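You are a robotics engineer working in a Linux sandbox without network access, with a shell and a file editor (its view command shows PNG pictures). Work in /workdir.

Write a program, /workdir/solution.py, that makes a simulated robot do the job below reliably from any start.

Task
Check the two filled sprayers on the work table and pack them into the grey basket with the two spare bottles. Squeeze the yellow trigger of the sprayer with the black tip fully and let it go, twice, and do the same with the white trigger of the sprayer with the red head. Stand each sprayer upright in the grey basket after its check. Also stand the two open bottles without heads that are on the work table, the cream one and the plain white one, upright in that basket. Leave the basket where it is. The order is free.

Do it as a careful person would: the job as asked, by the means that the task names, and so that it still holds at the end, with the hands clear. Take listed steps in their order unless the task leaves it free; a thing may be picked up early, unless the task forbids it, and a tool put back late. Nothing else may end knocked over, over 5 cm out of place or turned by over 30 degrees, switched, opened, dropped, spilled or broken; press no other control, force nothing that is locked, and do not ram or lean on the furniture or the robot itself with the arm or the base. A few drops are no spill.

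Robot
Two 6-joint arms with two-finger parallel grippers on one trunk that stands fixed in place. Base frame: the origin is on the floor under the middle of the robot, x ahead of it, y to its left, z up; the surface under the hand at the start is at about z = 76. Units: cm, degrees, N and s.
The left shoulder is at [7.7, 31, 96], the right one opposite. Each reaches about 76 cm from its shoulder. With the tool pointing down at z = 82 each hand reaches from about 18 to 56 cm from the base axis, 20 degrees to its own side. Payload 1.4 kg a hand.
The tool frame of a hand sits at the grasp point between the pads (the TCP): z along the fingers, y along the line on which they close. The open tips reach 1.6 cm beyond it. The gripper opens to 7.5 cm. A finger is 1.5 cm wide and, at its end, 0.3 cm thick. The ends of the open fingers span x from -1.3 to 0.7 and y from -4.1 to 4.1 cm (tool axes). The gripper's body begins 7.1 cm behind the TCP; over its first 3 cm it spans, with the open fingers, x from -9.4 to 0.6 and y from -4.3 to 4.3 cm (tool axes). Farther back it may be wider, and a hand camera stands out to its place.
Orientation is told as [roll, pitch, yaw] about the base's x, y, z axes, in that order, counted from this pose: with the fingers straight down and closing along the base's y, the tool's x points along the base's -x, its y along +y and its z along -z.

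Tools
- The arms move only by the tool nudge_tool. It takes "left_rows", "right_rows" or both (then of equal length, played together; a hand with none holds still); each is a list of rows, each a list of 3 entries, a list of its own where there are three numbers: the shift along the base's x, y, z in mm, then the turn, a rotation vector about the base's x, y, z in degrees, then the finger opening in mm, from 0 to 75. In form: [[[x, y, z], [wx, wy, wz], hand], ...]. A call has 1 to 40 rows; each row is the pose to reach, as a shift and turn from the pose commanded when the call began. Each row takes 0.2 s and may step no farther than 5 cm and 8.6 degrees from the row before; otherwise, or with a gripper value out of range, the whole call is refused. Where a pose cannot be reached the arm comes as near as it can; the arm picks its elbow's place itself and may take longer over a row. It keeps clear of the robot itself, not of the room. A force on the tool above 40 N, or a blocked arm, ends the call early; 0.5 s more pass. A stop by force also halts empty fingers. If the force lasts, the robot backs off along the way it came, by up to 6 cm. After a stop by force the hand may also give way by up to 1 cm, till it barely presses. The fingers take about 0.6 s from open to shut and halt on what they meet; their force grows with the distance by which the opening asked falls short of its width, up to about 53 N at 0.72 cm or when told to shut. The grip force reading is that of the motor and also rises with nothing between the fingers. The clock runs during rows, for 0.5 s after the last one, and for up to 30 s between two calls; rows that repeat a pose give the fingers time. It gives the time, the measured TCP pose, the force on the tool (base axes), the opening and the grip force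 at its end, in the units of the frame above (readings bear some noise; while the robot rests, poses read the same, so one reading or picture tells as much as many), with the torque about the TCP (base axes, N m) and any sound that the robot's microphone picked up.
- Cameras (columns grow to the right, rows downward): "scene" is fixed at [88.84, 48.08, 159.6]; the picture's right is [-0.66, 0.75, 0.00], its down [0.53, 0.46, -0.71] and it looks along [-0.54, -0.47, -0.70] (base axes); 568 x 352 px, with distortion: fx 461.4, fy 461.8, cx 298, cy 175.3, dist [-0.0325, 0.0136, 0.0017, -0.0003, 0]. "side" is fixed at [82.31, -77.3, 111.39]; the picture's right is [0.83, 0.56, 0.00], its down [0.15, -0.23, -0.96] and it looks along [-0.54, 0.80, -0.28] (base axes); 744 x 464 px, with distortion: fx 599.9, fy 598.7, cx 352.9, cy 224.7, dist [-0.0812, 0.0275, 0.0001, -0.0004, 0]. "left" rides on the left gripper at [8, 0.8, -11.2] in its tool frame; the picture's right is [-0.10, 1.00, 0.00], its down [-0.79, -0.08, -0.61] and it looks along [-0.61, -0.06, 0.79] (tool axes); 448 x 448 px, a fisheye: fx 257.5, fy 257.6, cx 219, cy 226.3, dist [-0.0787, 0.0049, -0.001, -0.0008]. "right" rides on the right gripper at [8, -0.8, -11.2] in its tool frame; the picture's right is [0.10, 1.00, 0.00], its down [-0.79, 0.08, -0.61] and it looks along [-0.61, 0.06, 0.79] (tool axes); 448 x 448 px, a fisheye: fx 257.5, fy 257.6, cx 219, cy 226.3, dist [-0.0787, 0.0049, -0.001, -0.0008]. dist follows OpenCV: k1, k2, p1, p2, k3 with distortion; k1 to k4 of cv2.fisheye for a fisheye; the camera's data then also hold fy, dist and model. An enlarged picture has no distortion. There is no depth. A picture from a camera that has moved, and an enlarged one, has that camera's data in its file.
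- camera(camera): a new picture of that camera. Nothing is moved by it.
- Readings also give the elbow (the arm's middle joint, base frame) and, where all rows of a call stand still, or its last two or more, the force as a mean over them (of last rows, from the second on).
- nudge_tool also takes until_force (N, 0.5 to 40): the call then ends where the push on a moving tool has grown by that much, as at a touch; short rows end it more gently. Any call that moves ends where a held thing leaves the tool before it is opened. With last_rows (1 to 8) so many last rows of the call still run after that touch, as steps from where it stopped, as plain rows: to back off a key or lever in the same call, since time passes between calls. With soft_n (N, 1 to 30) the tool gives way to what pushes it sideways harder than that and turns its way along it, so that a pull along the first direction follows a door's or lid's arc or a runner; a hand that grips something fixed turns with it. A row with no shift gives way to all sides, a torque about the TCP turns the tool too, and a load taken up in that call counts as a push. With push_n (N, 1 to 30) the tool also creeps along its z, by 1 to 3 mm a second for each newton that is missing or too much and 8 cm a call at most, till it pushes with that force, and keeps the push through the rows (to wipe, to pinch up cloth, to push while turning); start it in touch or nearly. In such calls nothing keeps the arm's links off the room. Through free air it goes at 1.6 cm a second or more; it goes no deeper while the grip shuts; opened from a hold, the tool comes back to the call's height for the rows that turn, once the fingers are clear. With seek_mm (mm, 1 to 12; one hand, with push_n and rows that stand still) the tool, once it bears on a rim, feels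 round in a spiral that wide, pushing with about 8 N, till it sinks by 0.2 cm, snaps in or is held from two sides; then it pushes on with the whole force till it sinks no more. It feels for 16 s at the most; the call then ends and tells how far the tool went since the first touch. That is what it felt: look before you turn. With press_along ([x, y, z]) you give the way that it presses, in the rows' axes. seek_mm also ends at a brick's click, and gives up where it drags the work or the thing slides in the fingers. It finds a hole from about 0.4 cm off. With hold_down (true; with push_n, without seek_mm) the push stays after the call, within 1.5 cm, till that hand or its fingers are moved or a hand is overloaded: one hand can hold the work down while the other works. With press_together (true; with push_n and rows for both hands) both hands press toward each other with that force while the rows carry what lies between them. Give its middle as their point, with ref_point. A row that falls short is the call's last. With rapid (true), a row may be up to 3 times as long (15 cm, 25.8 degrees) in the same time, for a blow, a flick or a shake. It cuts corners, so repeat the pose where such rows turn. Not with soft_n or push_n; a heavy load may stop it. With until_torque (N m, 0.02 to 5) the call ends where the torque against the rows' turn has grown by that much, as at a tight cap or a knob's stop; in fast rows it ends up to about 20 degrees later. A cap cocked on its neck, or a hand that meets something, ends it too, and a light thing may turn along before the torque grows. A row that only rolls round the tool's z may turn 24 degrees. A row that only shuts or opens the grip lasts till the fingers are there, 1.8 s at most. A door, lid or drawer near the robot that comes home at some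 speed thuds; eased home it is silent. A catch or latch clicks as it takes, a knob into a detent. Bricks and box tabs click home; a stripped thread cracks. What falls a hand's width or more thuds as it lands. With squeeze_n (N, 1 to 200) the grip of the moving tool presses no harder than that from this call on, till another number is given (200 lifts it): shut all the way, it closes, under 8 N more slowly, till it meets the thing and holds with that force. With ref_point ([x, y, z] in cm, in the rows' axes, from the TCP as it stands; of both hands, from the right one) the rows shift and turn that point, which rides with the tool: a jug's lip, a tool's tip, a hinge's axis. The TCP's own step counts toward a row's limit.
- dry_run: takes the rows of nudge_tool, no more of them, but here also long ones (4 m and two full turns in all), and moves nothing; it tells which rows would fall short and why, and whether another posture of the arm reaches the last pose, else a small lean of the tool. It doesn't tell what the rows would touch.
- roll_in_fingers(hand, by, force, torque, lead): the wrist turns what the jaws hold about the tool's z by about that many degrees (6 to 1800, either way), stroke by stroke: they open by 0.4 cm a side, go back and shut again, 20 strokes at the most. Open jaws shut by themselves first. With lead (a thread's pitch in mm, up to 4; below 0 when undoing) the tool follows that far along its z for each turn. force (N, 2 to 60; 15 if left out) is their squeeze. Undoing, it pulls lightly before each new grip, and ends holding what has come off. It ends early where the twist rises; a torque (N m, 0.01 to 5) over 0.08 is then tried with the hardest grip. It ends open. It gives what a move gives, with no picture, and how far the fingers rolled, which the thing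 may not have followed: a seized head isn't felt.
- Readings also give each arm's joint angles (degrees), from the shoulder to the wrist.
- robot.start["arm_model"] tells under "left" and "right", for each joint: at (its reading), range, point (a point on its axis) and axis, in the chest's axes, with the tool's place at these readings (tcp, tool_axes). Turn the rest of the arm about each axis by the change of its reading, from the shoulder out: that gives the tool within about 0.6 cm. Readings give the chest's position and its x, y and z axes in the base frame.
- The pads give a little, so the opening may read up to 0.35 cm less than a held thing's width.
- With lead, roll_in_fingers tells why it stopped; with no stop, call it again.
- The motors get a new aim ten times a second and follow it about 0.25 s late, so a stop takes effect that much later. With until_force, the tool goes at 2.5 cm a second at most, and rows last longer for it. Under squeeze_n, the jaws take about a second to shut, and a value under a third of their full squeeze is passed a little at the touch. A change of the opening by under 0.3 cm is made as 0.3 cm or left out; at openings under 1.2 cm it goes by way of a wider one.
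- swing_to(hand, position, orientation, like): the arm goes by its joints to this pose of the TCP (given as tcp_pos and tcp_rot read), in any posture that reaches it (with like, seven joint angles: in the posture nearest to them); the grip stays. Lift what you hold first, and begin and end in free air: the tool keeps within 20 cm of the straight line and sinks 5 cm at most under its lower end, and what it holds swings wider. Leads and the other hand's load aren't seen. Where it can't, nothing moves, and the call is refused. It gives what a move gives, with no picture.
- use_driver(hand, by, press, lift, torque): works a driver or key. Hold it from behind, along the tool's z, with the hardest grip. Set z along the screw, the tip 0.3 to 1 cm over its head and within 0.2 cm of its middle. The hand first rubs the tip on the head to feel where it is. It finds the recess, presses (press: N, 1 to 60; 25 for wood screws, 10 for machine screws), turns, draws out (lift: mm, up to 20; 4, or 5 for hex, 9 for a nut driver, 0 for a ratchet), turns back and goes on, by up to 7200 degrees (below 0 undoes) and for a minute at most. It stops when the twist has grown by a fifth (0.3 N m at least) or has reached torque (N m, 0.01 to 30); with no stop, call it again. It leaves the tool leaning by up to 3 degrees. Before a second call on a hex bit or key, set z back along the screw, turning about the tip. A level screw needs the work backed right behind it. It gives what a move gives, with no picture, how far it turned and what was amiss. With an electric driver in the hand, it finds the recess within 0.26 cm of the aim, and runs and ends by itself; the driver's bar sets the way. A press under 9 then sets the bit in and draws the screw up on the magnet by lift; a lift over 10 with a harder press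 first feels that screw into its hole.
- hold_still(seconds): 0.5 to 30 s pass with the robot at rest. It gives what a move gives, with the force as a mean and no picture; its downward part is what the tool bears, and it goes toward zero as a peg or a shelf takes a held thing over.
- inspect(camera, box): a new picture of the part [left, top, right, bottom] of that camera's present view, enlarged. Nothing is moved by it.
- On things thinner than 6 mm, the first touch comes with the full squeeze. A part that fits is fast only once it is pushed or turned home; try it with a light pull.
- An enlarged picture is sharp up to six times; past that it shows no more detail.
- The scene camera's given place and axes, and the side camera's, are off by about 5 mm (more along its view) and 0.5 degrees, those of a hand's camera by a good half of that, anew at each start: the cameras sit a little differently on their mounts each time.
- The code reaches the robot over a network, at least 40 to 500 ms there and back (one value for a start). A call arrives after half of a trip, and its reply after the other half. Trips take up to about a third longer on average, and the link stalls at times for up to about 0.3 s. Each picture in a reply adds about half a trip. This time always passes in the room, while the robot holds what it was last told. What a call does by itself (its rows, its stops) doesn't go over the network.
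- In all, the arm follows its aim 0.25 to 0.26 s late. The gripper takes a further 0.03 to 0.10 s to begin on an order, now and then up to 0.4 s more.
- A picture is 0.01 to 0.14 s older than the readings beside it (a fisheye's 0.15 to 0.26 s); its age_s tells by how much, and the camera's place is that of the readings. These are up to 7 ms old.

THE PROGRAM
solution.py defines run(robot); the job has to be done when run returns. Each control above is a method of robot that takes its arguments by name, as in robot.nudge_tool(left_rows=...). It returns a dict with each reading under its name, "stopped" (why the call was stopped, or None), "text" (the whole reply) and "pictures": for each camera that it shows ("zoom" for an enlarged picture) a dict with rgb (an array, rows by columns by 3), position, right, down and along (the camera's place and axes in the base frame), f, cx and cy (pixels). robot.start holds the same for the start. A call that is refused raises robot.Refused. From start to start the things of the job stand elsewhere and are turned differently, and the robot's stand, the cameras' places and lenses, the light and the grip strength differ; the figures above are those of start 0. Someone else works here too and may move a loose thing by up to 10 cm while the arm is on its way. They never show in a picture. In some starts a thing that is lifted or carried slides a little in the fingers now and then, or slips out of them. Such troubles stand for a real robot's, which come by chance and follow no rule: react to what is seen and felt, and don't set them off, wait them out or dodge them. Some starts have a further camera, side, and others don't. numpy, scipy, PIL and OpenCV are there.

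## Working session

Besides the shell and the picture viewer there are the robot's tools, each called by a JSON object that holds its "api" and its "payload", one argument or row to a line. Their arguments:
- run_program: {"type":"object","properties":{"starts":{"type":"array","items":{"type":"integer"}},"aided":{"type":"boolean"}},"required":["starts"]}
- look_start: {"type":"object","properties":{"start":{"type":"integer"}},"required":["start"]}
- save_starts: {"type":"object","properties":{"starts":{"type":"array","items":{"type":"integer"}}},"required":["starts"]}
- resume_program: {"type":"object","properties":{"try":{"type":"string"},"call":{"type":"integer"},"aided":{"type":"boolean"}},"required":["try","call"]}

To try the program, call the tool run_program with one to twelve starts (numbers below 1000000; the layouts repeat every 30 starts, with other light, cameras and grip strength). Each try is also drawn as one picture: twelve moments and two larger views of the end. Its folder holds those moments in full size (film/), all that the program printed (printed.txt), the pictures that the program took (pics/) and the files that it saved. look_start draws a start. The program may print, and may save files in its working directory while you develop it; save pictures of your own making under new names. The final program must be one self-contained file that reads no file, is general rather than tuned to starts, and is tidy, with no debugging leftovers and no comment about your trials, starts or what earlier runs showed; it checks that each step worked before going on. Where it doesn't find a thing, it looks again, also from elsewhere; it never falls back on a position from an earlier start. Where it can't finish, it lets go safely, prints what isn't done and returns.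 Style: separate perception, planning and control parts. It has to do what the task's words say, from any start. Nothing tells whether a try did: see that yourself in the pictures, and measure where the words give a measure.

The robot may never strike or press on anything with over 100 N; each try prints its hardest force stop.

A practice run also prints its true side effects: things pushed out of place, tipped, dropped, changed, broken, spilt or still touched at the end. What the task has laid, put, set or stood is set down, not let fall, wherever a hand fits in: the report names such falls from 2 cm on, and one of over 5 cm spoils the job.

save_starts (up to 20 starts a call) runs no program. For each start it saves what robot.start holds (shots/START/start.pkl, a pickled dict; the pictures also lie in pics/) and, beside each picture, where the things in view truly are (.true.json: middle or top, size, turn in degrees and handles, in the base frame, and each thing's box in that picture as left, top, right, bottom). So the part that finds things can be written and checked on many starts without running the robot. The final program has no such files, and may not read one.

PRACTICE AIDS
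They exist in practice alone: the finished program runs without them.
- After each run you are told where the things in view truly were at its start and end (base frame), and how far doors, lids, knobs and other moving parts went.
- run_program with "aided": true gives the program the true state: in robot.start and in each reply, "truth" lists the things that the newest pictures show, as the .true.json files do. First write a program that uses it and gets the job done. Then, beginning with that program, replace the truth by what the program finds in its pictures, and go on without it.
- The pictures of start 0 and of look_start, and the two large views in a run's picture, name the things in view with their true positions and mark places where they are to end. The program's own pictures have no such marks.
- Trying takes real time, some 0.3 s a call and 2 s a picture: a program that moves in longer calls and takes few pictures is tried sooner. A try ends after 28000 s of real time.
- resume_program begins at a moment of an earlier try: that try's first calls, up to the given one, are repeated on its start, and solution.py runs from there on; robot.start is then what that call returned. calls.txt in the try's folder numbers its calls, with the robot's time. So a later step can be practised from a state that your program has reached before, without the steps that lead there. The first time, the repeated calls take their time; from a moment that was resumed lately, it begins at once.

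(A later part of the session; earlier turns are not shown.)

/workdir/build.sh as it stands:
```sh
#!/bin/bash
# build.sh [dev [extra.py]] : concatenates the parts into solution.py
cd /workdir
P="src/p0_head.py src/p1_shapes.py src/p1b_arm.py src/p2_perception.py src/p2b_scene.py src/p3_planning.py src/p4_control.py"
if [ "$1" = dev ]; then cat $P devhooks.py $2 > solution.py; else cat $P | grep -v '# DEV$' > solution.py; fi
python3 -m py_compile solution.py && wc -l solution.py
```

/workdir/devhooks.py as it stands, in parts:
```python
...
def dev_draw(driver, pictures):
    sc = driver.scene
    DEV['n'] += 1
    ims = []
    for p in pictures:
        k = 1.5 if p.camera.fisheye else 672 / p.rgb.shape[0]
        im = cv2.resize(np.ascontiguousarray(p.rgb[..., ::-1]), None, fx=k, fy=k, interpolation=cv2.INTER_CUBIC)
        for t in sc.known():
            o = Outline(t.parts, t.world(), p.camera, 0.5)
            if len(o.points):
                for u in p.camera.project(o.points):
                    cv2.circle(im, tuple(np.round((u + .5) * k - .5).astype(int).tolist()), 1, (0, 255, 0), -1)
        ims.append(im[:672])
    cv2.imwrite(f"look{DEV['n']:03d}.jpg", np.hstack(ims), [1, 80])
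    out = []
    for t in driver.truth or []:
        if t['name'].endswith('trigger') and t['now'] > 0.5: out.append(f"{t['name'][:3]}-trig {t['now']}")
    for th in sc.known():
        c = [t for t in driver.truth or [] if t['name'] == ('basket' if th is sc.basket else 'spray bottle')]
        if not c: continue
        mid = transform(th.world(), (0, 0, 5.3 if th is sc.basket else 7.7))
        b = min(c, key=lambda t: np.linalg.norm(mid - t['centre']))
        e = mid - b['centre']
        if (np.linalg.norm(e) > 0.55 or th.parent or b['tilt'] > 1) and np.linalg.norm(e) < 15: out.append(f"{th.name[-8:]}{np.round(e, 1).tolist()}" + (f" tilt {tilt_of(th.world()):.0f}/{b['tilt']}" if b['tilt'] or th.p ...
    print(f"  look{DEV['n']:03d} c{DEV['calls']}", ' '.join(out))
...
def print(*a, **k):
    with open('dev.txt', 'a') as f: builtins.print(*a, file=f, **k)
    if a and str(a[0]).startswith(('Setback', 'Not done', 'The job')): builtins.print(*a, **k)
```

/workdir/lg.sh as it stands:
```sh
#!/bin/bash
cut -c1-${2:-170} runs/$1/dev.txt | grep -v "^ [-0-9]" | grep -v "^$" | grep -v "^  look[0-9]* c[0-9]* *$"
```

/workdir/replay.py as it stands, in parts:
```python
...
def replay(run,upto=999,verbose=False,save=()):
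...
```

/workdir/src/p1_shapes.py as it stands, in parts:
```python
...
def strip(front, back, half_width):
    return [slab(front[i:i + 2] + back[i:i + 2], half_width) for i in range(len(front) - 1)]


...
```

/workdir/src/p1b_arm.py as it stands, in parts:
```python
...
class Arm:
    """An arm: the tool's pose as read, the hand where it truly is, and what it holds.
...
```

{"api": "run_program", "payload": {
  "starts": [6,25,28,12],
  "aided": true
}}

```text
start 6: the program ran to its end; ended at 498 s after 297 calls; force stops 0; side effects: none; picture: runs/013_start6/film.png
truly, at the start (base frame, cm): black-tipped spray head trigger middle [32.0, 30.4, 92.4], turned to -0.0 degrees (shut 0.0, open 20.0); spray bottle middle [32.0, 27.0, 83.7], turned -90.0 degrees; grey basket top [50.6, 2.9, 76.3], turned 1.0 degrees; red spray head trigger middle [32.0, -30.5, 92.4], turned to -0.0 degrees (shut 0.0, open 20.0); spray bottle middle [32.0, -27.0, 83.7], turned 90.0 degrees; spray bottle middle [55.1, -30.9, 83.7], turned 92.0 degrees; spray bottle middle [55.2, 32.4, 83.7], turned 91.0 degrees; red spray head middle [32.0, -27.4, 86.8], turned 90.0 degrees; black-tipped spray head middle [32.0, 27.4, 86.8], turned -90.0 degrees; red spray head nozzle middle [32.0, -31.9, 96.3], turned to 90.0 degrees (shut 0.0, open 90.0); black-tipped spray head nozzle middle [32.0, 31.9, 96.3], turned to 90.0 degrees (shut 0.0, open 90.0); basket middle [50.6, 2.9, 81.3], turned 1.0 degrees
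truly, at the end (base frame, cm): black-tipped spray head trigger middle [45.7, 0.0, 92.7], turned to -0.0 degrees (shut 0.0, open 20.0); spray bottle middle [48.4, -2.1, 84.0], turned -37.0 degrees; grey basket top [50.6, 2.9, 76.3], turned 1.0 degrees; red spray head trigger middle [63.2, -2.3, 92.7], turned to -0.0 degrees (shut 0.0, open 20.0); spray bottle middle [59.7, -2.2, 84.0], turned 179.0 degrees; spray bottle middle [54.2, 6.8, 84.0], turned 118.0 degrees; spray bottle middle [41.9, 7.3, 84.0], turned 55.0 degrees; black-tipped spray head nozzle middle [44.6, 0.8, 96.6], turned to 90.0 degrees (shut 0.0, open 90.0); black-tipped spray head middle [48.1, -1.9, 87.1], turned -37.0 degrees
truly, parts that move: black-tipped spray head trigger turns from 0 (shut) to 20 (open) degrees: -0 at the start, -0 to 20 on the way, -0 at the end; red spray head trigger turns from 0 (shut) to 20 (open) degrees: -0 at the start, -0 to 20 on the way, -0 at the end; red spray head nozzle turns from 0 (shut) to 90 (open) degrees: 90 at the start, 90 to 90 on the way, 90 at the end; black-tipped spray head nozzle turns from 0 (shut) to 90 (open) degrees: 90 at the start, 90 to 90 on the way, 90 at the end; seedling turns from -85 (shut) to 85 (open) degrees: 0 at the start, 0 to 0 on the way, 0 at the end
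The job is done.

start 25: the program ran to its end; ended at 481 s after 292 calls; force stops 0; side effects: none; picture: runs/013_start25/film.png
truly, at the start (base frame, cm): black-tipped spray head trigger middle [32.0, 30.4, 92.4], turned to -0.0 degrees (shut 0.0, open 20.0); spray bottle middle [32.0, 27.0, 83.7], turned -90.0 degrees; grey basket top [39.7, -0.7, 76.3], turned 30.0 degrees; red spray head trigger middle [32.0, -30.5, 92.4], turned to -0.0 degrees (shut 0.0, open 20.0); spray bottle middle [32.0, -27.0, 83.7], turned 90.0 degrees; spray bottle middle [49.5, -37.2, 83.7], turned 88.0 degrees; spray bottle middle [57.9, 33.4, 83.7], turned 79.0 degrees; red spray head middle [32.0, -27.4, 86.8], turned 90.0 degrees; black-tipped spray head middle [32.0, 27.4, 86.8], turned -90.0 degrees; black-tipped spray head nozzle middle [32.0, 31.9, 96.3], turned to 90.0 degrees (shut 0.0, open 90.0); red spray head nozzle middle [32.0, -31.9, 96.3], turned to 90.0 degrees (shut 0.0, open 90.0); basket middle [39.7, -0.7, 81.3], turned 30.0 degrees
truly, at the end (base frame, cm): black-tipped spray head trigger middle [32.3, -6.6, 92.7], turned to -0.0 degrees (shut 0.0, open 20.0); spray bottle middle [34.4, -9.4, 84.0], turned -54.0 degrees; grey basket top [39.7, -0.7, 76.3], turned 30.0 degrees; red spray head trigger middle [47.5, -1.1, 92.7], turned to -0.0 degrees (shut 0.0, open 20.0); spray bottle middle [44.7, -3.1, 84.0], turned -145.0 degrees; spray bottle middle [34.9, 2.1, 84.0], turned 131.0 degrees; spray bottle middle [45.4, 7.6, 84.0], turned 42.0 degrees; black-tipped spray head middle [34.1, -9.1, 87.1], turned -54.0 degrees; black-tipped spray head nozzle middle [31.5, -5.5, 96.6], turned to 90.0 degrees (shut 0.0, open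 90.0); red spray head middle [45.0, -2.9, 87.1], turned -145.0 degrees; red spray head nozzle middle [48.7, -0.3, 96.6], turned to 90.0 degrees (shut 0.0, open 90.0); basket middle [39.7, -0.7, 81.3], turned 30.0 degrees
truly, parts that move: black-tipped spray head trigger turns from 0 (shut) to 20 (open) degrees: -0 at the start, -0 to 20 on the way, -0 at the end; red spray head trigger turns from 0 (shut) to 20 (open) degrees: -0 at the start, -0 to 20 on the way, -0 at the end; black-tipped spray head nozzle turns from 0 (shut) to 90 (open) degrees: 90 at the start, 90 to 90 on the way, 90 at the end; red spray head nozzle turns from 0 (shut) to 90 (open) degrees: 90 at the start, 90 to 90 on the way, 90 at the end; seedling turns from -85 (shut) to 85 (open) degrees: 0 at the start, 0 to 0 on the way, 0 at the end; seedling turns from -85 (shut) to 85 (open) degrees: 0 at the start, 0 to 0 on the way, 0 at the end; seedling turns from -85 (shut) to 85 (open) degrees: 0 at the start, 0 to 0 on the way, 0 at the end
The job is done.

start 28: the program ran to its end; ended at 477 s after 272 calls; force stops 0; side effects: none; picture: runs/013_start28/film.png
truly, at the start (base frame, cm): black-tipped spray head trigger middle [32.0, 30.4, 92.4], turned to -0.0 degrees (shut 0.0, open 20.0); spray bottle middle [32.0, 27.0, 83.7], turned -90.0 degrees; grey basket top [35.0, -1.4, 76.3], turned 93.0 degrees; red spray head trigger middle [32.0, -30.5, 92.4], turned to -0.0 degrees (shut 0.0, open 20.0); spray bottle middle [32.0, -27.0, 83.7], turned 90.0 degrees; spray bottle middle [47.0, -30.9, 83.7], turned -88.0 degrees; spray bottle middle [60.3, 33.5, 83.7], turned 21.0 degrees; red spray head middle [32.0, -27.4, 86.8], turned 90.0 degrees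; black-tipped spray head middle [32.0, 27.4, 86.8], turned -90.0 degrees; red spray head nozzle middle [32.0, -31.9, 96.3], turned to 90.0 degrees (shut 0.0, open 90.0); black-tipped spray head nozzle middle [32.0, 31.9, 96.3], turned to 90.0 degrees (shut 0.0, open 90.0); basket middle [35.0, -1.4, 81.3], turned 93.0 degrees
truly, at the end (base frame, cm): black-tipped spray head trigger middle [27.7, 9.3, 92.7], turned to -0.0 degrees (shut 0.0, open 20.0); spray bottle middle [30.1, 6.9, 84.0], turned -44.0 degrees; grey basket top [35.0, -1.4, 76.3], turned 93.0 degrees; red spray head trigger middle [28.3, -6.8, 92.7], turned to -0.0 degrees (shut 0.0, open 20.0); spray bottle middle [30.8, -4.4, 84.0], turned 45.0 degrees; spray bottle middle [40.7, -9.6, 84.0], turned -87.0 degrees; spray bottle middle [39.8, 1.6, 84.0], turned -21.0 degrees; black-tipped spray head nozzle middle [26.6, 10.3, 96.6], turned to 90.0 degrees (shut 0.0, open 90.0); red spray head nozzle middle [27.3, -7.8, 96.6], turned to 90.0 degrees (shut 0.0, open 90.0); black-tipped spray head middle [29.9, 7.2, 87.1], turned -44.0 degrees; red spray head middle [30.5, -4.6, 87.1], turned 45.0 degrees; basket middle [35.0, -1.4, 81.3], turned 93.0 degrees
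truly, parts that move: black-tipped spray head trigger turns from 0 (shut) to 20 (open) degrees: -0 at the start, -0 to 20 on the way, -0 at the end; red spray head trigger turns from 0 (shut) to 20 (open) degrees: -0 at the start, -0 to 20 on the way, -0 at the end; red spray head nozzle turns from 0 (shut) to 90 (open) degrees: 90 at the start, 90 to 90 on the way, 90 at the end; black-tipped spray head nozzle turns from 0 (shut) to 90 (open) degrees: 90 at the start, 90 to 90 on the way, 90 at the end; seedling turns from -85 (shut) to 85 (open) degrees: 0 at the start, 0 to 0 on the way, 0 at the end; seedling turns from -85 (shut) to 85 (open) degrees: 0 at the start, 0 to 0 on the way, 0 at the end; seedling turns from -85 (shut) to 85 (open) degrees: 0 at the start, 0 to 0 on the way, 0 at the end
The job is done.

start 12: the program ran to its end; ended at 392 s after 231 calls; force stops 0; side effects: none; picture: runs/013_start12/film.png
truly, at the start (base frame, cm): black-tipped spray head trigger middle [42.0, 30.4, 92.4], turned to -0.0 degrees (shut 0.0, open 20.0); spray bottle middle [42.0, 27.0, 83.7], turned -90.0 degrees; grey basket top [56.8, -2.7, 76.3], turned -88.0 degrees; red spray head trigger middle [42.0, -30.5, 92.4], turned to -0.0 degrees (shut 0.0, open 20.0); spray bottle middle [42.0, -27.0, 83.7], turned 90.0 degrees; spray bottle middle [58.0, -32.4, 83.7], turned -177.0 degrees; spray bottle middle [61.2, 24.5, 83.7], turned -169.0 degrees; red spray head middle [42.0, -27.4, 86.8], turned 90.0 degrees; red spray head nozzle middle [42.0, -31.9, 96.3], turned to 90.0 degrees (shut 0.0, open 90.0); black-tipped spray head nozzle middle [42.0, 31.9, 96.3], turned to 90.0 degrees (shut 0.0, open 90.0); black-tipped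 spray head middle [42.0, 27.4, 86.8], turned -90.0 degrees; basket middle [56.8, -2.7, 81.3], turned -88.0 degrees
truly, at the end (base frame, cm): black-tipped spray head trigger middle [65.1, -10.0, 92.7], turned to -0.0 degrees (shut 0.0, open 20.0); spray bottle middle [61.8, -11.1, 84.0], turned -162.0 degrees; grey basket top [56.8, -2.7, 76.3], turned -88.0 degrees; red spray head trigger middle [63.7, -2.9, 92.7], turned to -0.0 degrees (shut 0.0, open 20.0); spray bottle middle [61.8, 0.1, 84.0], turned 122.0 degrees; spray bottle middle [52.5, -5.7, 84.0], turned -177.0 degrees; spray bottle middle [52.4, 5.7, 84.0], turned -160.0 degrees; black-tipped spray head middle [62.2, -11.0, 87.1], turned -162.0 degrees
truly, parts that move: black-tipped spray head trigger turns from 0 (shut) to 20 (open) degrees: -0 at the start, -0 to 20 on the way, -0 at the end; red spray head trigger turns from 0 (shut) to 20 (open) degrees: -0 at the start, -0 to 20 on the way, -0 at the end; red spray head nozzle turns from 0 (shut) to 90 (open) degrees: 90 at the start, 90 to 90 on the way, 90 at the end; black-tipped spray head nozzle turns from 0 (shut) to 90 (open) degrees: 90 at the start, 90 to 90 on the way, 90 at the end
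The job is done.
```

```bash
cd /workdir && rm -rf src_bak1 && cp -r src src_bak2
cat > sm.py <<'E'
# condensed log: plan steps, setbacks and outliers only
import sys,re,glob
import numpy as np
for d in sys.argv[1:]:
    print('==',d); line=''
    for l in open(d+'/dev.txt'):
        l=l.rstrip(); t=l.strip()
        if l.startswith(('PICK','CHECK')):
            if line: print(line)
            w=l.replace('sprayer with the ','').replace(' open bottle','').replace(' head','').replace(' tip','').split()
            line=' '.join(w[:4])+(f' p{180-int(w[5])}'+('n' if '1.5' in l.split('[')[1] else '') if l[0]=='P' else '')
        elif l.startswith(('Setback','Not done','The job','LOOK','RAISE')):
            if line: print(line)
            line=''; print(l[:200])
        elif t.startswith('gripped'): line+=' g'+t.split()[1]
        elif t.startswith('squeezed'): line+=' sq'+'/'.join(t.split()[1:])
        elif t.startswith('released') and float(t.split()[2])>2: line+=' rel'+t.split()[2]
        elif t.startswith('!!') and 'click' not in t: line+=' '+t[:90]
        elif t.startswith('settle'):
            v=[float(x.rstrip('r')) for x in t.split('sag')[0].split()[1:]]
            if len(v)==7 and v[-1]>0.3: line+=f' unsettled{v[-1]}'
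        elif t.startswith('agree'):
            v=np.array(t.split('[')[1].rstrip(']').split(),float)
            if line and (np.linalg.norm(v[:3])>0.9 or np.linalg.norm(v[3:])>2): line+=f' JUMP{np.linalg.norm(v[:3]):.1f}/{np.linalg.norm(v[3:]):.1f}({t.split()[2]})'
        elif t.startswith('look'):
            for m in re.finditer(r'(\S+ ?\S*)\[([^\]]*)\](?: tilt (\d+)/(\d+))?',t.split(' ',2)[2] if t.count(' ')>1 else ''):
                e=np.linalg.norm(np.array(m[2].split(','),float))
                if e>0.95 or m[3] and (abs(int(m[3])-int(m[4]))>3 or int(m[4])>6): line+=f' {t[4:7]}:{m[1].split()[-1]} e{e:.1f}'+(f' t{m[3]}/{m[4]}' if m[3] else '')
    if line: print(line)
E
python3 sm.py runs/013_*; grep -h lower runs/013_start12/dev.txt | head -14
```

```text
== runs/013_start12
PICK first right 1.7 p35 g3.52
CHECK black left 2.0 sq4.8/18.0 sq4.76/18.0
PICK second left 1.7 p35 g3.72
PICK black right 1.5 p70 g1.8
CHECK red right 2.0 037:bottle e7.5 sq4.76/20.0 038:bottle e7.5 039:bottle e7.5 sq4.72/20.0 040:bottle e7.5
PICK red left 1.5 p70 g1.8
The job is done.
== runs/013_start25
PICK second left 1.9 p35 g3.3
PICK red right 1.4 p5 g1.82 015:bottle e1.6
CHECK red right 1.7 016:bottle e1.5 019:bottle e7.7 020:bottle e7.6 sq4.74/20.0 021:bottle e7.6 022:bottle e7.6 sq4.7/20.0 023:bottle e7.6
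PICK first right 1.9 p35 g3.53
PICK red right 1.6 p35 g1.84
PICK black left 0.7 p10n g1.82
CHECK black left 1.9 sq4.78/20.0 sq4.78/20.0
PICK black left 1.6 p40n g1.84
The job is done.
== runs/013_start28
PICK second right 1.8 p35 g3.56
PICK first left 1.8 p35 g3.5
PICK red right 1.2 p5n g1.83
PICK black left 1.4 p20n g1.83
CHECK black left 1.7 sq4.77/20.0 sq4.77/20.0
PICK black left 1.6 p40n g1.86 !! ["left hand out of reach, approached as far as the arm can: row 1 (row 1: the arm can't
CHECK red right 1.8 sq4.74/18.0 sq4.77/18.0
PICK red right 1.5 p40n g1.83
The job is done.
== runs/013_start6
PICK first left 1.9 p35 g3.49
PICK second right 1.7 p55 g3.24 013:bottle e1.2 t0/1 JUMP1.0/2.2(0.62)
PICK black left 1.3 p10n g1.81
PICK red right 1.4 p20 g1.83
CHECK red right 1.8 sq4.75/20.0 sq4.75/20.0
PICK red left 1.5 p70 g1.81
CHECK black left 1.7 sq4.75/20.0 sq4.79/20.0
PICK black left 1.6 p45n g1.84
The job is done.
   lower 0.74 -> 0.06 [-0.2  0.1 -0.1]
   lower 0.06 -> -0.05 [-0.5 -0.  -0.8]
   lower 0.82 -> -0.02 [ 0.4  0.3 -0.7]
   lower -0.02 -> -0.06 [-0.   0.4 -1.5]
   lower 1.04 -> 0.2 [0.8 0.4 2.5]
   lower 0.2 -> 0.14 [0.7 0.4 1.7]
   lower 0.93 -> 0.63 [ 1.6 -0.3  3.1]
   lower 0.63 -> 0.17 [ 1.5 -0.4  2.5]
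   lower 0.17 -> 0.15 [ 1.4 -0.4  1.7]
```

```bash
cd /workdir && sed -i 's/and np.linalg.norm(e) < 15: out/and np.linalg.norm(e) < 5: out/' devhooks.py && ./build.sh dev
```

```text
1815 solution.py
```

{"api": "run_program", "payload": {
  "starts": [0,2,5,7,8,13,21,24],
  "aided": true
}}

```text
start 0: the program ran to its end; ended at 353 s after 222 calls; force stops 0; side effects: none; picture: runs/014_start0/film.png
truly, at the start (base frame, cm): black-tipped spray head trigger middle [37.0, 25.4, 92.4], turned to -0.0 degrees (shut 0.0, open 20.0); spray bottle middle [37.0, 22.0, 83.7], turned -90.0 degrees; grey basket top [57.1, -1.6, 76.3], turned 16.0 degrees; red spray head trigger middle [37.0, -35.5, 92.4], turned to -0.0 degrees (shut 0.0, open 20.0); spray bottle middle [37.0, -32.0, 83.7], turned 90.0 degrees; spray bottle middle [50.1, -26.2, 83.7], turned -88.0 degrees; spray bottle middle [53.5, 31.3, 83.7], turned -11.0 degrees; red spray head middle [37.0, -32.4, 86.8], turned 90.0 degrees; red spray head nozzle middle [37.0, -36.9, 96.3], turned to 90.0 degrees (shut 0.0, open 90.0); black-tipped spray head nozzle middle [37.0, 26.9, 96.3], turned to 90.0 degrees (shut 0.0, open 90.0); black-tipped spray head middle [37.0, 22.4, 86.8], turned -90.0 degrees; basket middle [57.1, -1.6, 81.3], turned 16.0 degrees; sponge middle [60.0, 55.0, 77.6]
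truly, at the end (base frame, cm): black-tipped spray head trigger middle [59.5, -5.0, 92.7], turned to -0.0 degrees (shut 0.0, open 20.0); spray bottle middle [56.3, -6.5, 84.0], turned -156.0 degrees; grey basket top [57.1, -1.6, 76.3], turned 16.0 degrees; red spray head trigger middle [50.4, -1.9, 92.7], turned to -0.0 degrees (shut 0.0, open 20.0); spray bottle middle [47.6, 0.1, 84.0], turned 145.0 degrees; spray bottle middle [67.1, -3.7, 84.0], turned -39.0 degrees; spray bottle middle [59.1, 3.5, 84.0], turned -26.0 degrees; red spray head nozzle middle [51.6, -2.7, 96.6], turned to 90.0 degrees (shut 0.0, open 90.0); red spray head middle [47.9, -0.1, 87.1], turned 145.0 degrees; black-tipped spray head middle [56.7, -6.3, 87.1], turned -156.0 degrees; black-tipped spray head nozzle middle [60.8, -4.5, 96.6], turned to 90.0 degrees (shut 0.0, open 90.0)
truly, parts that move: black-tipped spray head trigger turns from 0 (shut) to 20 (open) degrees: -0 at the start, -0 to 20 on the way, -0 at the end; red spray head trigger turns from 0 (shut) to 20 (open) degrees: -0 at the start, -0 to 20 on the way, -0 at the end; red spray head nozzle turns from 0 (shut) to 90 (open) degrees: 90 at the start, 90 to 90 on the way, 90 at the end; black-tipped spray head nozzle turns from 0 (shut) to 90 (open) degrees: 90 at the start, 90 to 90 on the way, 90 at the end; seedling turns from -85 (shut) to 85 (open) degrees: 0 at the start, 0 to 0 on the way, 0 at the end; seedling turns from -85 (shut) to 85 (open) degrees: 0 at the start, 0 to 0 on the way, 0 at the end; seedling turns from -85 (shut) to 85 (open) degrees: 0 at the start, 0 to 0 on the way, 0 at the end
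Setback: the right arm did not get where it was sent.
The job is done.

start 2: the program ran to its end; ended at 494 s after 277 calls; force stops 0; side effects: none; picture: runs/014_start2/film.png
truly, at the start (base frame, cm): black-tipped spray head trigger middle [32.0, 35.4, 92.4], turned to -0.0 degrees (shut 0.0, open 20.0); spray bottle middle [32.0, 32.0, 83.7], turned -90.0 degrees; grey basket top [35.4, 1.8, 76.3], turned 83.0 degrees; red spray head trigger middle [32.0, -25.5, 92.4], turned to -0.0 degrees (shut 0.0, open 20.0); spray bottle middle [32.0, -22.0, 83.7], turned 90.0 degrees; spray bottle middle [49.1, -23.4, 83.7], turned -5.0 degrees; spray bottle middle [52.9, 40.5, 83.7], turned 109.0 degrees; red spray head middle [32.0, -22.4, 86.8], turned 90.0 degrees; red spray head nozzle middle [32.0, -26.9, 96.3], turned to 90.0 degrees (shut 0.0, open 90.0); black-tipped spray head middle [32.0, 32.4, 86.8], turned -90.0 degrees; basket middle [35.4, 1.8, 81.3], turned 83.0 degrees; black-tipped spray head nozzle middle [32.0, 36.9, 96.3], turned to 90.0 degrees (shut 0.0, open 90.0)
truly, at the end (base frame, cm): black-tipped spray head trigger middle [34.9, 9.1, 92.7], turned to -0.0 degrees (shut 0.0, open 20.0); spray bottle middle [32.1, 11.1, 84.0], turned 143.0 degrees; grey basket top [35.4, 1.8, 76.3], turned 83.0 degrees; red spray head trigger middle [28.5, -3.0, 92.7], turned to -0.0 degrees (shut 0.0, open 20.0); spray bottle middle [30.6, -0.4, 84.0], turned 51.0 degrees; spray bottle middle [39.2, -7.6, 84.0], turned 22.0 degrees; spray bottle middle [40.7, 4.1, 84.0], turned 55.0 degrees; black-tipped spray head middle [32.4, 10.9, 87.1], turned 143.0 degrees; black-tipped spray head nozzle middle [36.0, 8.2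, 96.6], turned to 90.0 degrees (shut 0.0, open 90.0); red spray head nozzle middle [27.6, -4.1, 96.6], turned to 90.0 degrees (shut 0.0, open 90.0); red spray head middle [30.4, -0.6, 87.1], turned 51.0 degrees; basket middle [35.4, 1.8, 81.3], turned 83.0 degrees
truly, parts that move: black-tipped spray head trigger turns from 0 (shut) to 20 (open) degrees: -0 at the start, -0 to 20 on the way, -0 at the end; red spray head trigger turns from 0 (shut) to 20 (open) degrees: -0 at the start, -0 to 20 on the way, -0 at the end; red spray head nozzle turns from 0 (shut) to 90 (open) degrees: 90 at the start, 90 to 90 on the way, 90 at the end; black-tipped spray head nozzle turns from 0 (shut) to 90 (open) degrees: 90 at the start, 90 to 90 on the way, 90 at the end; seedling turns from -85 (shut) to 85 (open) degrees: 0 at the start, 0 to 0 on the way, 0 at the end; seedling turns from -85 (shut) to 85 (open) degrees: 0 at the start, 0 to 0 on the way, 0 at the end; seedling turns from -85 (shut) to 85 (open) degrees: 0 at the start, 0 to 0 on the way, 0 at the end
The job is done.

start 5: the program ran to its end; ended at 414 s after 288 calls; force stops 0; side effects: none; picture: runs/014_start5/film.png
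truly, at the start (base frame, cm): black-tipped spray head trigger middle [32.0, 25.4, 92.4], turned to -0.0 degrees (shut 0.0, open 20.0); spray bottle middle [32.1, 21.9, 83.7], turned -89.0 degrees; grey basket top [44.2, -4.3, 76.3], turned -80.0 degrees; red spray head trigger middle [32.0, -35.5, 92.4], turned to -0.0 degrees (shut 0.0, open 20.0); spray bottle middle [32.0, -32.0, 83.7], turned 90.0 degrees; spray bottle middle [45.2, -29.9, 83.7], turned 89.0 degrees; spray bottle middle [50.4, 33.7, 83.7], turned -91.0 degrees; black-tipped spray head nozzle middle [32.0, 26.8, 96.3], turned to 90.0 degrees (shut 0.0, open 90.0); red spray head middle [32.0, -32.4, 86.8], turned 90.0 degrees; black-tipped spray head middle [32.1, 22.3, 86.8], turned -89.0 degrees; red spray head nozzle middle [32.0, -36.9, 96.3], turned to 90.0 degrees (shut 0.0, open 90.0); basket middle [44.2, -4.3, 81.3], turned -80.0 degrees; sponge middle [55.0, 55.0, 77.6]
truly, at the end (base frame, cm): black-tipped spray head trigger middle [46.4, 0.6, 92.7], turned to -0.0 degrees (shut 0.0, open 20.0); spray bottle middle [49.2, -1.4, 84.0], turned -37.0 degrees; grey basket top [44.2, -4.3, 76.3], turned -80.0 degrees; red spray head trigger middle [43.1, -5.9, 92.7], turned to -0.0 degrees (shut 0.0, open 20.0); spray bottle middle [40.3, -7.8, 84.0], turned -147.0 degrees; spray bottle middle [50.9, -12.0, 84.0], turned 141.0 degrees; spray bottle middle [38.6, 3.2, 84.0], turned -134.0 degrees; red spray head middle [40.6, -7.6, 87.1], turned -147.0 degrees; red spray head nozzle middle [44.3, -5.1, 96.6], turned to 90.0 degrees (shut 0.0, open 90.0); black-tipped spray head nozzle middle [45.3, 1.5, 96.6], turned to 90.0 degrees (shut 0.0, open 90.0); black-tipped spray head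 middle [48.9, -1.2, 87.1], turned -37.0 degrees; basket middle [44.2, -4.3, 81.3], turned -80.0 degrees
truly, parts that move: black-tipped spray head trigger turns from 0 (shut) to 20 (open) degrees: -0 at the start, -0 to 20 on the way, -0 at the end; red spray head trigger turns from 0 (shut) to 20 (open) degrees: -0 at the start, -0 to 20 on the way, -0 at the end; black-tipped spray head nozzle turns from 0 (shut) to 90 (open) degrees: 90 at the start, 90 to 90 on the way, 90 at the end; red spray head nozzle turns from 0 (shut) to 90 (open) degrees: 90 at the start, 90 to 90 on the way, 90 at the end; seedling turns from -85 (shut) to 85 (open) degrees: 0 at the start, 0 to 0 on the way, 0 at the end; seedling turns from -85 (shut) to 85 (open) degrees: 0 at the start, 0 to 0 on the way, 0 at the end; seedling turns from -85 (shut) to 85 (open) degrees: 0 at the start, 0 to 0 on the way, 0 at the end
The job is done.

start 7: the program ran to its end; ended at 422 s after 222 calls; force stops 0; side effects: none; picture: runs/014_start7/film.png
truly, at the start (base frame, cm): black-tipped spray head trigger middle [37.0, 25.4, 92.4], turned to -0.0 degrees (shut 0.0, open 20.0); spray bottle middle [37.0, 22.0, 83.7], turned -90.0 degrees; grey basket top [51.9, -8.8, 76.3], turned -167.0 degrees; red spray head trigger middle [37.0, -35.5, 92.4], turned to -0.0 degrees (shut 0.0, open 20.0); spray bottle middle [37.0, -32.0, 83.7], turned 90.0 degrees; spray bottle middle [51.3, -35.3, 83.7], turned -90.0 degrees; spray bottle middle [62.4, 25.5, 83.7], turned -5.0 degrees; red spray head middle [37.0, -32.4, 86.8], turned 90.0 degrees; red spray head nozzle middle [37.0, -36.9, 96.3], turned to 90.0 degrees (shut 0.0, open 90.0); black-tipped spray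 head nozzle middle [37.0, 26.9, 96.3], turned to 90.0 degrees (shut 0.0, open 90.0); black-tipped spray head middle [37.0, 22.4, 86.8], turned -90.0 degrees; basket middle [51.9, -8.8, 81.3], turned -167.0 degrees; sponge middle [60.0, 55.0, 77.6]
truly, at the end (base frame, cm): black-tipped spray head trigger middle [51.4, -2.9, 92.7], turned to -0.0 degrees (shut 0.0, open 20.0); spray bottle middle [48.4, -4.6, 84.0], turned -150.0 degrees; red spray head trigger middle [47.6, -14.1, 92.7], turned to -0.0 degrees (shut 0.0, open 20.0); spray bottle middle [44.4, -15.3, 84.0], turned -159.0 degrees; spray bottle middle [56.5, -12.5, 84.0], turned -19.0 degrees; spray bottle middle [59.9, -2.3, 84.0], turned -46.0 degrees; red spray head middle [44.8, -15.2, 87.1], turned -159.0 degrees; red spray head nozzle middle [49.0, -13.6, 96.6], turned to 90.0 degrees (shut 0.0, open 90.0); black-tipped spray head middle [48.8, -4.4, 87.1], turned -150.0 degrees; black-tipped spray head nozzle middle [52.6, -2.1, 96.6], turned to 90.0 degrees (shut 0.0, open 90.0)
truly, parts that move: black-tipped spray head trigger turns from 0 (shut) to 20 (open) degrees: -0 at the start, -0 to 20 on the way, -0 at the end; red spray head trigger turns from 0 (shut) to 20 (open) degrees: -0 at the start, -0 to 20 on the way, -0 at the end; red spray head nozzle turns from 0 (shut) to 90 (open) degrees: 90 at the start, 90 to 90 on the way, 90 at the end; black-tipped spray head nozzle turns from 0 (shut) to 90 (open) degrees: 90 at the start, 90 to 90 on the way, 90 at the end
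The job is done.

start 8: the program ran to its end; ended at 345 s after 225 calls; force stops 0; side effects: none; picture: runs/014_start8/film.png
truly, at the start (base frame, cm): black-tipped spray head trigger middle [37.0, 30.4, 92.4], turned to -0.0 degrees (shut 0.0, open 20.0); spray bottle middle [37.0, 27.0, 83.7], turned -90.0 degrees; grey basket top [43.1, -5.9, 76.3], turned 3.0 degrees; red spray head trigger middle [37.0, -30.5, 92.4], turned to -0.0 degrees (shut 0.0, open 20.0); spray bottle middle [37.0, -27.0, 83.7], turned 90.0 degrees; spray bottle middle [58.4, -26.3, 83.7], turned 94.0 degrees; spray bottle middle [54.9, 30.9, 83.7], turned 108.0 degrees; red spray head middle [37.0, -27.4, 86.8], turned 90.0 degrees; red spray head nozzle middle [37.0, -31.9, 96.3], turned to 90.0 degrees (shut 0.0, open 90.0); black-tipped spray head middle [37.0, 27.4, 86.8], turned -90.0 degrees; black-tipped spray head nozzle middle [37.0, 31.9, 96.3], turned to 90.0 degrees (shut 0.0, open 90.0); basket middle [43.1, -5.9, 81.3], turned 3.0 degrees
truly, at the end (base frame, cm): black-tipped spray head trigger middle [33.0, -8.5, 92.7], turned to -0.0 degrees (shut 0.0, open 20.0); spray bottle middle [34.9, -11.4, 84.0], turned -56.0 degrees; grey basket top [43.1, -5.9, 76.3], turned 3.0 degrees; red spray head trigger middle [42.8, -4.4, 92.7], turned to -0.0 degrees (shut 0.0, open 20.0); spray bottle middle [40.3, -2.0, 84.0], turned 137.0 degrees; spray bottle middle [46.3, -10.5, 84.0], turned 116.0 degrees; spray bottle middle [52.1, -1.2, 84.0], turned 103.0 degrees; black-tipped spray head middle [34.7, -11.1, 87.1], turned -56.0 degrees; black-tipped spray head nozzle middle [32.2, -7.3, 96.6], turned to 90.0 degrees (shut 0.0, open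 90.0); red spray head nozzle middle [43.8, -5.4, 96.6], turned to 90.0 degrees (shut 0.0, open 90.0); red spray head middle [40.5, -2.3, 87.1], turned 137.0 degrees; basket middle [43.1, -5.9, 81.3], turned 3.0 degrees
truly, parts that move: black-tipped spray head trigger turns from 0 (shut) to 20 (open) degrees: -0 at the start, -0 to 20 on the way, -0 at the end; red spray head trigger turns from 0 (shut) to 20 (open) degrees: -0 at the start, -0 to 20 on the way, -0 at the end; red spray head nozzle turns from 0 (shut) to 90 (open) degrees: 90 at the start, 90 to 90 on the way, 90 at the end; black-tipped spray head nozzle turns from 0 (shut) to 90 (open) degrees: 90 at the start, 90 to 90 on the way, 90 at the end; seedling turns from -85 (shut) to 85 (open) degrees: 0 at the start, 0 to 0 on the way, 0 at the end
The job is done.

start 13: the program ran to its end; ended at 436 s after 269 calls; force stops 0; side effects: none; picture: runs/014_start13/film.png
truly, at the start (base frame, cm): black-tipped spray head trigger middle [42.0, 30.4, 92.4], turned to -0.0 degrees (shut 0.0, open 20.0); spray bottle middle [42.0, 27.0, 83.7], turned -90.0 degrees; grey basket top [53.7, -0.4, 76.3], turned 23.0 degrees; red spray head trigger middle [42.0, -30.5, 92.4], turned to -0.0 degrees (shut 0.0, open 20.0); spray bottle middle [42.0, -27.0, 83.7], turned 90.0 degrees; spray bottle middle [53.8, -39.9, 83.7], turned -1.0 degrees; spray bottle middle [66.1, 29.5, 83.7], turned -159.0 degrees; red spray head middle [42.0, -27.4, 86.8], turned 90.0 degrees; black-tipped spray head nozzle middle [42.0, 31.9, 96.3], turned to 90.0 degrees (shut 0.0, open 90.0); red spray head nozzle middle [42.0, -31.9, 96.3], turned to 90.0 degrees (shut 0.0, open 90.0);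 black-tipped spray head middle [42.0, 27.4, 86.8], turned -90.0 degrees; basket middle [53.7, -0.4, 81.3], turned 23.0 degrees; sponge middle [65.0, 60.0, 77.6]
truly, at the end (base frame, cm): black-tipped spray head trigger middle [56.3, -4.1, 92.7], turned to -0.0 degrees (shut 0.0, open 20.0); spray bottle middle [53.2, -5.7, 84.0], turned -153.0 degrees; grey basket top [53.7, -0.4, 76.3], turned 23.0 degrees; red spray head trigger middle [46.9, -1.9, 92.7], turned to -0.0 degrees (shut 0.0, open 20.0); spray bottle middle [44.2, 0.2, 84.0], turned 142.0 degrees; spray bottle middle [63.8, -1.1, 84.0], turned 25.0 degrees; spray bottle middle [55.0, 4.9, 84.0], turned 175.0 degrees; red spray head nozzle middle [48.0, -2.8, 96.6], turned to 90.0 degrees (shut 0.0, open 90.0); red spray head middle [44.5, 0.0, 87.1], turned 142.0 degrees; black-tipped spray head middle [53.6, -5.5, 87.1], turned -152.0 degrees; black-tipped spray head nozzle middle [57.6, -3.4, 96.6], turned to 90.0 degrees (shut 0.0, open 90.0)
truly, parts that move: black-tipped spray head trigger turns from 0 (shut) to 20 (open) degrees: -0 at the start, -0 to 20 on the way, -0 at the end; red spray head trigger turns from 0 (shut) to 20 (open) degrees: -0 at the start, -0 to 20 on the way, -0 at the end; black-tipped spray head nozzle turns from 0 (shut) to 90 (open) degrees: 90 at the start, 90 to 90 on the way, 90 at the end; red spray head nozzle turns from 0 (shut) to 90 (open) degrees: 90 at the start, 90 to 90 on the way, 90 at the end; seedling turns from -85 (shut) to 85 (open) degrees: 0 at the start, 0 to 0 on the way, 0 at the end
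Setback: a move of the right arm was refused: row 1 steps farther than a row can; nothing moved.
The job is done.

start 21: the program ran to its end; ended at 622 s after 421 calls; force stops 0; side effects: bottle/cap is still touched; picture: runs/014_start21/film.png
truly, at the start (base frame, cm): black-tipped spray head trigger middle [42.0, 35.4, 92.4], turned to -0.0 degrees (shut 0.0, open 20.0); spray bottle middle [42.0, 32.0, 83.7], turned -90.0 degrees; grey basket top [61.9, 9.0, 76.3], turned 167.0 degrees; red spray head trigger middle [42.0, -25.5, 92.4], turned to -0.0 degrees (shut 0.0, open 20.0); spray bottle middle [42.0, -22.0, 83.7], turned 90.0 degrees; spray bottle middle [67.8, -21.5, 83.7], turned -2.0 degrees; spray bottle middle [64.8, 41.0, 83.7], turned 94.0 degrees; red spray head middle [42.0, -22.4, 86.8], turned 90.0 degrees; red spray head nozzle middle [42.0, -26.9, 96.3], turned to 90.0 degrees (shut 0.0, open 90.0); black-tipped spray head middle [42.0, 32.4, 86.8], turned -90.0 degrees; black-tipped spray head nozzle middle [42.0, 36.9, 96.3], turned to 90.0 degrees (shut 0.0, open 90.0); basket middle [61.9, 9.0, 81.3], turned 167.0 degrees
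truly, at the end (base frame, cm): black-tipped spray head trigger middle [44.5, 36.5, 94.6], turned to -0.0 degrees (shut 0.0, open 20.0); spray bottle middle [43.0, 33.4, 86.0], turned -116.0 degrees; grey basket top [61.9, 9.0, 76.3], turned 167.0 degrees; red spray head trigger middle [64.0, 13.1, 92.7], turned to -0.0 degrees (shut 0.0, open 20.0); spray bottle middle [60.7, 14.0, 84.0], turned 164.0 degrees; spray bottle middle [52.3, 6.7, 84.0], turned 30.0 degrees; spray bottle middle [64.0, 3.4, 84.0], turned 74.0 degrees; black-tipped spray head middle [43.2, 33.8, 89.1], turned -116.0 degrees; black-tipped spray head nozzle middle [45.2, 37.8, 98.6], turned to 90.0 degrees (shut 0.0, open 90.0); red spray head middle [61.0, 13.9, 87.1], turned 164.0 degrees; red spray head nozzle middle [65.4, 12.7, 96.6], turned to 90.0 degrees (shut 0.0, open 90.0); basket middle [61.9, 9.0, 81.3], turned 167.0 degrees; sponge middle [65.0, 65.0, 77.6]
truly, parts that move: black-tipped spray head trigger turns from 0 (shut) to 20 (open) degrees: -0 at the start, -0 to 20 on the way, -0 at the end; red spray head trigger turns from 0 (shut) to 20 (open) degrees: -0 at the start, -0 to 20 on the way, -0 at the end; red spray head nozzle turns from 0 (shut) to 90 (open) degrees: 90 at the start, 90 to 90 on the way, 90 at the end; black-tipped spray head nozzle turns from 0 (shut) to 90 (open) degrees: 90 at the start, 90 to 90 on the way, 90 at the end; seedling turns from -85 (shut) to 85 (open) degrees: 0 at the start, 0 to 0 on the way, 0 at the end; seedling turns from -85 (shut) to 85 (open) degrees: 0 at the start, 0 to 0 on the way, 0 at the end; seedling turns from -85 (shut) to 85 (open) degrees: 0 at the start, 0 to 0 on the way, 0 at the end
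Setback: the trigger of the sprayer with the black tip did not go all the way in.
Setback: the sprayer with the black tip cannot be brought into the basket.
Setback: the sprayer with the black tip cannot be brought into the basket.
Setback: the sprayer with the black tip cannot be brought into the basket.
Setback: the sprayer with the black tip cannot be brought into the basket.
Setback: the sprayer with the black tip cannot be brought into the basket.
Not done: the sprayer with the black tip is not in the basket.

start 24: the program ran to its end; ended at 406 s after 263 calls; force stops 0; side effects: none; picture: runs/014_start24/film.png
truly, at the start (base frame, cm): black-tipped spray head trigger middle [42.0, 30.4, 92.4], turned to -0.0 degrees (shut 0.0, open 20.0); spray bottle middle [42.0, 27.0, 83.7], turned -90.0 degrees; grey basket top [48.0, -0.3, 76.3], turned 84.0 degrees; red spray head trigger middle [42.0, -30.5, 92.4], turned to -0.0 degrees (shut 0.0, open 20.0); spray bottle middle [42.0, -27.0, 83.7], turned 90.0 degrees; spray bottle middle [60.1, -24.7, 83.7], turned -87.0 degrees; spray bottle middle [61.3, 33.3, 83.7], turned -19.0 degrees; red spray head middle [42.0, -27.4, 86.8], turned 90.0 degrees; black-tipped spray head nozzle middle [42.0, 31.9, 96.3], turned to 90.0 degrees (shut 0.0, open 90.0); red spray head nozzle middle [42.0, -31.9, 96.3], turned to 90.0 degrees (shut 0.0, open 90.0); black-tipped spray head middle [42.0, 27.4, 86.8], turned -90.0 degrees; basket middle [48.0, -0.3, 81.3], turned 84.0 degrees
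truly, at the end (base frame, cm): black-tipped spray head trigger middle [50.7, 3.3, 92.7], turned to -0.0 degrees (shut 0.0, open 20.0); spray bottle middle [53.7, 1.6, 84.0], turned -30.0 degrees; grey basket top [48.0, -0.3, 76.3], turned 84.0 degrees; red spray head trigger middle [46.3, -5.6, 92.7], turned to -0.0 degrees (shut 0.0, open 20.0); spray bottle middle [43.7, -3.3, 84.0], turned 138.0 degrees; spray bottle middle [52.3, -9.4, 84.0], turned -38.0 degrees; spray bottle middle [44.9, 8.7, 84.0], turned -66.0 degrees; red spray head nozzle middle [47.3, -6.5, 96.6], turned to 90.0 degrees (shut 0.0, open 90.0); red spray head middle [44.0, -3.5, 87.1], turned 138.0 degrees; black-tipped spray head nozzle middle [49.5, 4.1, 96.6], turned to 90.0 degrees (shut 0.0, open 90.0); black-tipped spray head middle [53.4, 1.8, 87.1], turned -30.0 degrees
truly, parts that move: black-tipped spray head trigger turns from 0 (shut) to 20 (open) degrees: -0 at the start, -0 to 20 on the way, -0 at the end; red spray head trigger turns from 0 (shut) to 20 (open) degrees: -0 at the start, -0 to 20 on the way, -0 at the end; black-tipped spray head nozzle turns from 0 (shut) to 90 (open) degrees: 90 at the start, 90 to 90 on the way, 90 at the end; red spray head nozzle turns from 0 (shut) to 90 (open) degrees: 90 at the start, 90 to 90 on the way, 90 at the end; seedling turns from -85 (shut) to 85 (open) degrees: 0 at the start, 0 to 0 on the way, 0 at the end; seedling turns from -85 (shut) to 85 (open) degrees: 0 at the start, 0 to 0 on the way, 0 at the end; seedling turns from -85 (shut) to 85 (open) degrees: 0 at the start, 0 to 0 on the way, 0 at the end
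The job is done.
```

```bash
cd /workdir; python3 sm.py runs/014_* | cut -c1-260; for s in 0 13; do ./lg.sh 014_start$s 200| grep -B9 -A2 Setback | grep -v agree; echo; done; ./lg.sh 014_start21 200 | grep -B7 -A1 "did not go"; grep -h "!!" runs/01[34]_*/dev.txt | grep -v click | cut -c1-400
```

```text
== runs/014_start0
PICK first right 1.6 p65 g3.46
Setback: the right arm did not get where it was sent.
PICK second left 1.8 p45 g3.46
CHECK black left 1.7 sq4.75/20.0 sq4.79/20.0
PICK black right 1.6 p55 unsettled0.35 g1.82
CHECK red right 1.8 sq4.75/20.0 sq4.75/20.0
PICK red left 1.5 p75 g1.82
The job is done.
== runs/014_start13
PICK first right 1.7 p65 g3.29
PICK second left 1.8 p45 g3.4
CHECK black left 2.0 sq4.77/20.0 sq4.77/20.0
PICK black right 1.4 p75 g1.81
Setback: a move of the right arm was refused: row 1 steps farther than a row can; nothing moved.
PICK black right 1.4 p75 g1.81 unsettled0.67
CHECK red right 2.0 sq4.74/20.0 sq4.77/20.0
PICK red left 1.0 p75 g1.85
The job is done.
== runs/014_start2
PICK second left 1.9 p25 g3.39
PICK first right 1.9 p15 g3.62
PICK red right 1.4 p20n g1.82
PICK black left 1.5 p20 g1.82
CHECK black left 1.8 sq4.77/20.0 sq4.77/18.0 !! ["left hand out of reach, approached as far as the arm can: row 6 (row 6: the arm would
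PICK black left 1.6 p35 g1.82
CHECK red right 1.8 sq4.75/18.0 sq4.74/18.0
PICK red right 1.6 p40n g1.82
The job is done.
== runs/014_start21
PICK second left 1.7 p55 unsettled0.35 g3.32
PICK first right 1.7 p55 g3.32
CHECK red right 1.9 sq4.75/20.0 sq4.75/20.0
PICK red left 1.5 p65 g1.85
CHECK black left 2.0 034:head e3.0 035:head e3.0 036:head e3.1 sq4.77/20.0 037:head e3.0 038:head e3.1 sq3.59/4.0 039:head e3.1 039:tip e0.7 t0/5
Setback: the trigger of the sprayer with the black tip did not go all the way in.
CHECK black left 2.0 sq4.75/20.0 046:head e2.7
PICK black left 1.4 p10 g1.85
PICK black left -0.2 p70 g1.83
Setback: the sprayer with the black tip cannot be brought into the basket.
PICK black left -0.2 p70 g1.83
Setback: the sprayer with the black tip cannot be brought into the basket.
PICK black left -0.2 p70 g1.8
Setback: the sprayer with the black tip cannot be brought into the basket.
PICK black left -0.2 p70 g1.83
Setback: the sprayer with the black tip cannot be brought into the basket.
PICK black left -0.2 p70 g1.85
Setback: the sprayer with the black tip cannot be brought into the basket.
Not done: the sprayer with the black tip is not in the basket.
== runs/014_start24
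PICK first right 1.7 p35 g3.57
CHECK black left 2.0 sq4.77/20.0 sq4.78/20.0
PICK black left 1.5 p45n g1.83
PICK second left 1.8 p45 g3.31 !! ["left hand out of reach, approached as far as the arm can: row 1 (row 1: the arm can't
CHECK red right 2.0 sq4.74/20.0 sq4.78/20.0
PICK red right 0.5 p5 g1.85
PICK red left 1.5 p70 g1.82
The job is done.
== runs/014_start5
PICK second left 1.9 p35 g3.37 !! ["left hand out of reach, approached as far as the arm can: row 1 (row 1: the arm can't
PICK first right 1.8 p35 g3.55
PICK black left 1.5 p40n g1.85
CHECK black left 1.8 sq4.77/20.0 sq4.77/20.0
PICK black left 1.6 p40n g1.89
PICK red right 1.5 p25 g1.81
CHECK red right 1.7 sq4.74/20.0 sq4.74/20.0
PICK red right 1.7 p40 g1.81
The job is done.
== runs/014_start7
PICK second right 1.7 p35 g3.74 !! ["right hand out of reach, approached as far as the arm can: row 1 (row 1: the arm can'
PICK first left 1.6 p65 g3.39
CHECK red right 1.7 sq4.77/20.0 sq4.75/20.0
PICK red right 1.6 p30 g1.82
CHECK black left 1.8 032:head e1.1 033:head e1.0 034:head e1.0 035:head e1.0 sq4.78/20.0 036:head e1.0 037:head e1.0 sq4.78/18.0 038:head e1.0
PICK black right 1.6 p55 039:head e1.1 040:head e1.1 041:head e1.1 g1.82 042:head e1.0 043:head e1.0
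The job is done.
== runs/014_start8
PICK second left 1.8 p45 g3.45
PICK first right 1.8 p25 g3.7
CHECK red right 1.7 sq4.75/20.0 sq4.75/20.0
PICK red left 1.5 p65 g1.86
CHECK black left 1.7 sq4.79/20.0 sq4.76/20.0
PICK black left 1.5 p40n g1.86
The job is done.
   load 3.46 [ 0.09 -0.02 12.8 ] 115 z 88.8 q [0.67 0.8 ]
PLACE [ 8.9 -4.7  0.3]
   settle 1.29 0.33 0.30 sag [-0.1  0.4  0.3]
   settle 0.78 0.11 sag [ 0.1  0.2 -0.5]
   lower 1.11 -> 0.27 [-0.   0.1 -1.2]
   lower 0.27 -> 0.27 [-0.3 -0.1 -2. ]
  look007 c36 n bottle[0.0, 0.2, 0.2] tilt 1/0
   load 3.46 [ 0.11 -0.02 12.8 ] 115 z 76.56 q [0.61 0.82]
Setback: the right arm did not get where it was sent.

  look025 c118 red head[0.6, 0.1, -0.0]
   settle 5.11 0.16r 0.41 0.43 0.56 0.72r 0.07 sag [-0.   0.3  1.3]
  look026 c125 red head[0.6, 0.1, -0.0]
   gripped 1.81 40.1
   settle 2.04r 1.80r 0.40 sag [0.4 1.1 5.2]
  look027 c132 red head[0.6, 0.1, -0.0] lack tip[0.5, 0.2, 0.1] tilt 1/1 n bottle[0.5, 0.1, -0.3]
   load 1.81 [ 0.69 -0.02 18.42] 105 z 77.8 q [0.5  0.65]
Setback: a move of the right arm was refused: row 1 steps farther than a row can; nothing moved.
  look028 c138 red head[0.6, 0.1, -0.0] lack tip[0.7, 0.1, -0.0] tilt 6/6 n bottle[0.5, 0.1, -0.3]

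   settle 0.26r 0.11 sag [-0.3 -0.2  0.3]
   agree l 0.35 step [-0.   0.  -0.  -0.2  0.   0. ]
  look038 c183 red head[-2.7, 1.4, -0.3]
   squeezed 3.59 4.0
   agree l 0.34 step [ 0.2 -0.2  0.1 -0.  -0.7  0.4]
  look039 c185 red head[-2.7, 1.4, -0.3] lack tip[0.5, -0.3, -0.3] tilt 0/5
   released 7.48 -4.0
Setback: the trigger of the sprayer with the black tip did not go all the way in.
   agree l 0.68 step [-0.1  0.1  0.  -0.1 -0.2 -0. ]
   !! ["left hand out of reach, approached as far as the arm can: row 1 (row 1: the arm can't take that pose from this posture; short by 0.0 cm and 3.0 degrees)"]
   !! ["left hand out of reach, approached as far as the arm can: row 6 (row 6: the arm would meet the robot's body; short by 0.6 cm and 0.0 degrees)"]
   !! ["left hand out of reach, approached as far as the arm can: row 1 (row 1: the arm can't take that pose from this posture; short by 0.0 cm and 3.0 degrees)"]
   !! ["left hand out of reach, approached as far as the arm can: row 1 (row 1: the arm can't take that pose from this posture; short by 0.0 cm and 3.0 degrees)"]
   !! ["right hand out of reach, approached as far as the arm can: row 1 (row 1: the arm can't take that pose from this posture; short by 0.0 cm and 3.0 degrees)"]
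```

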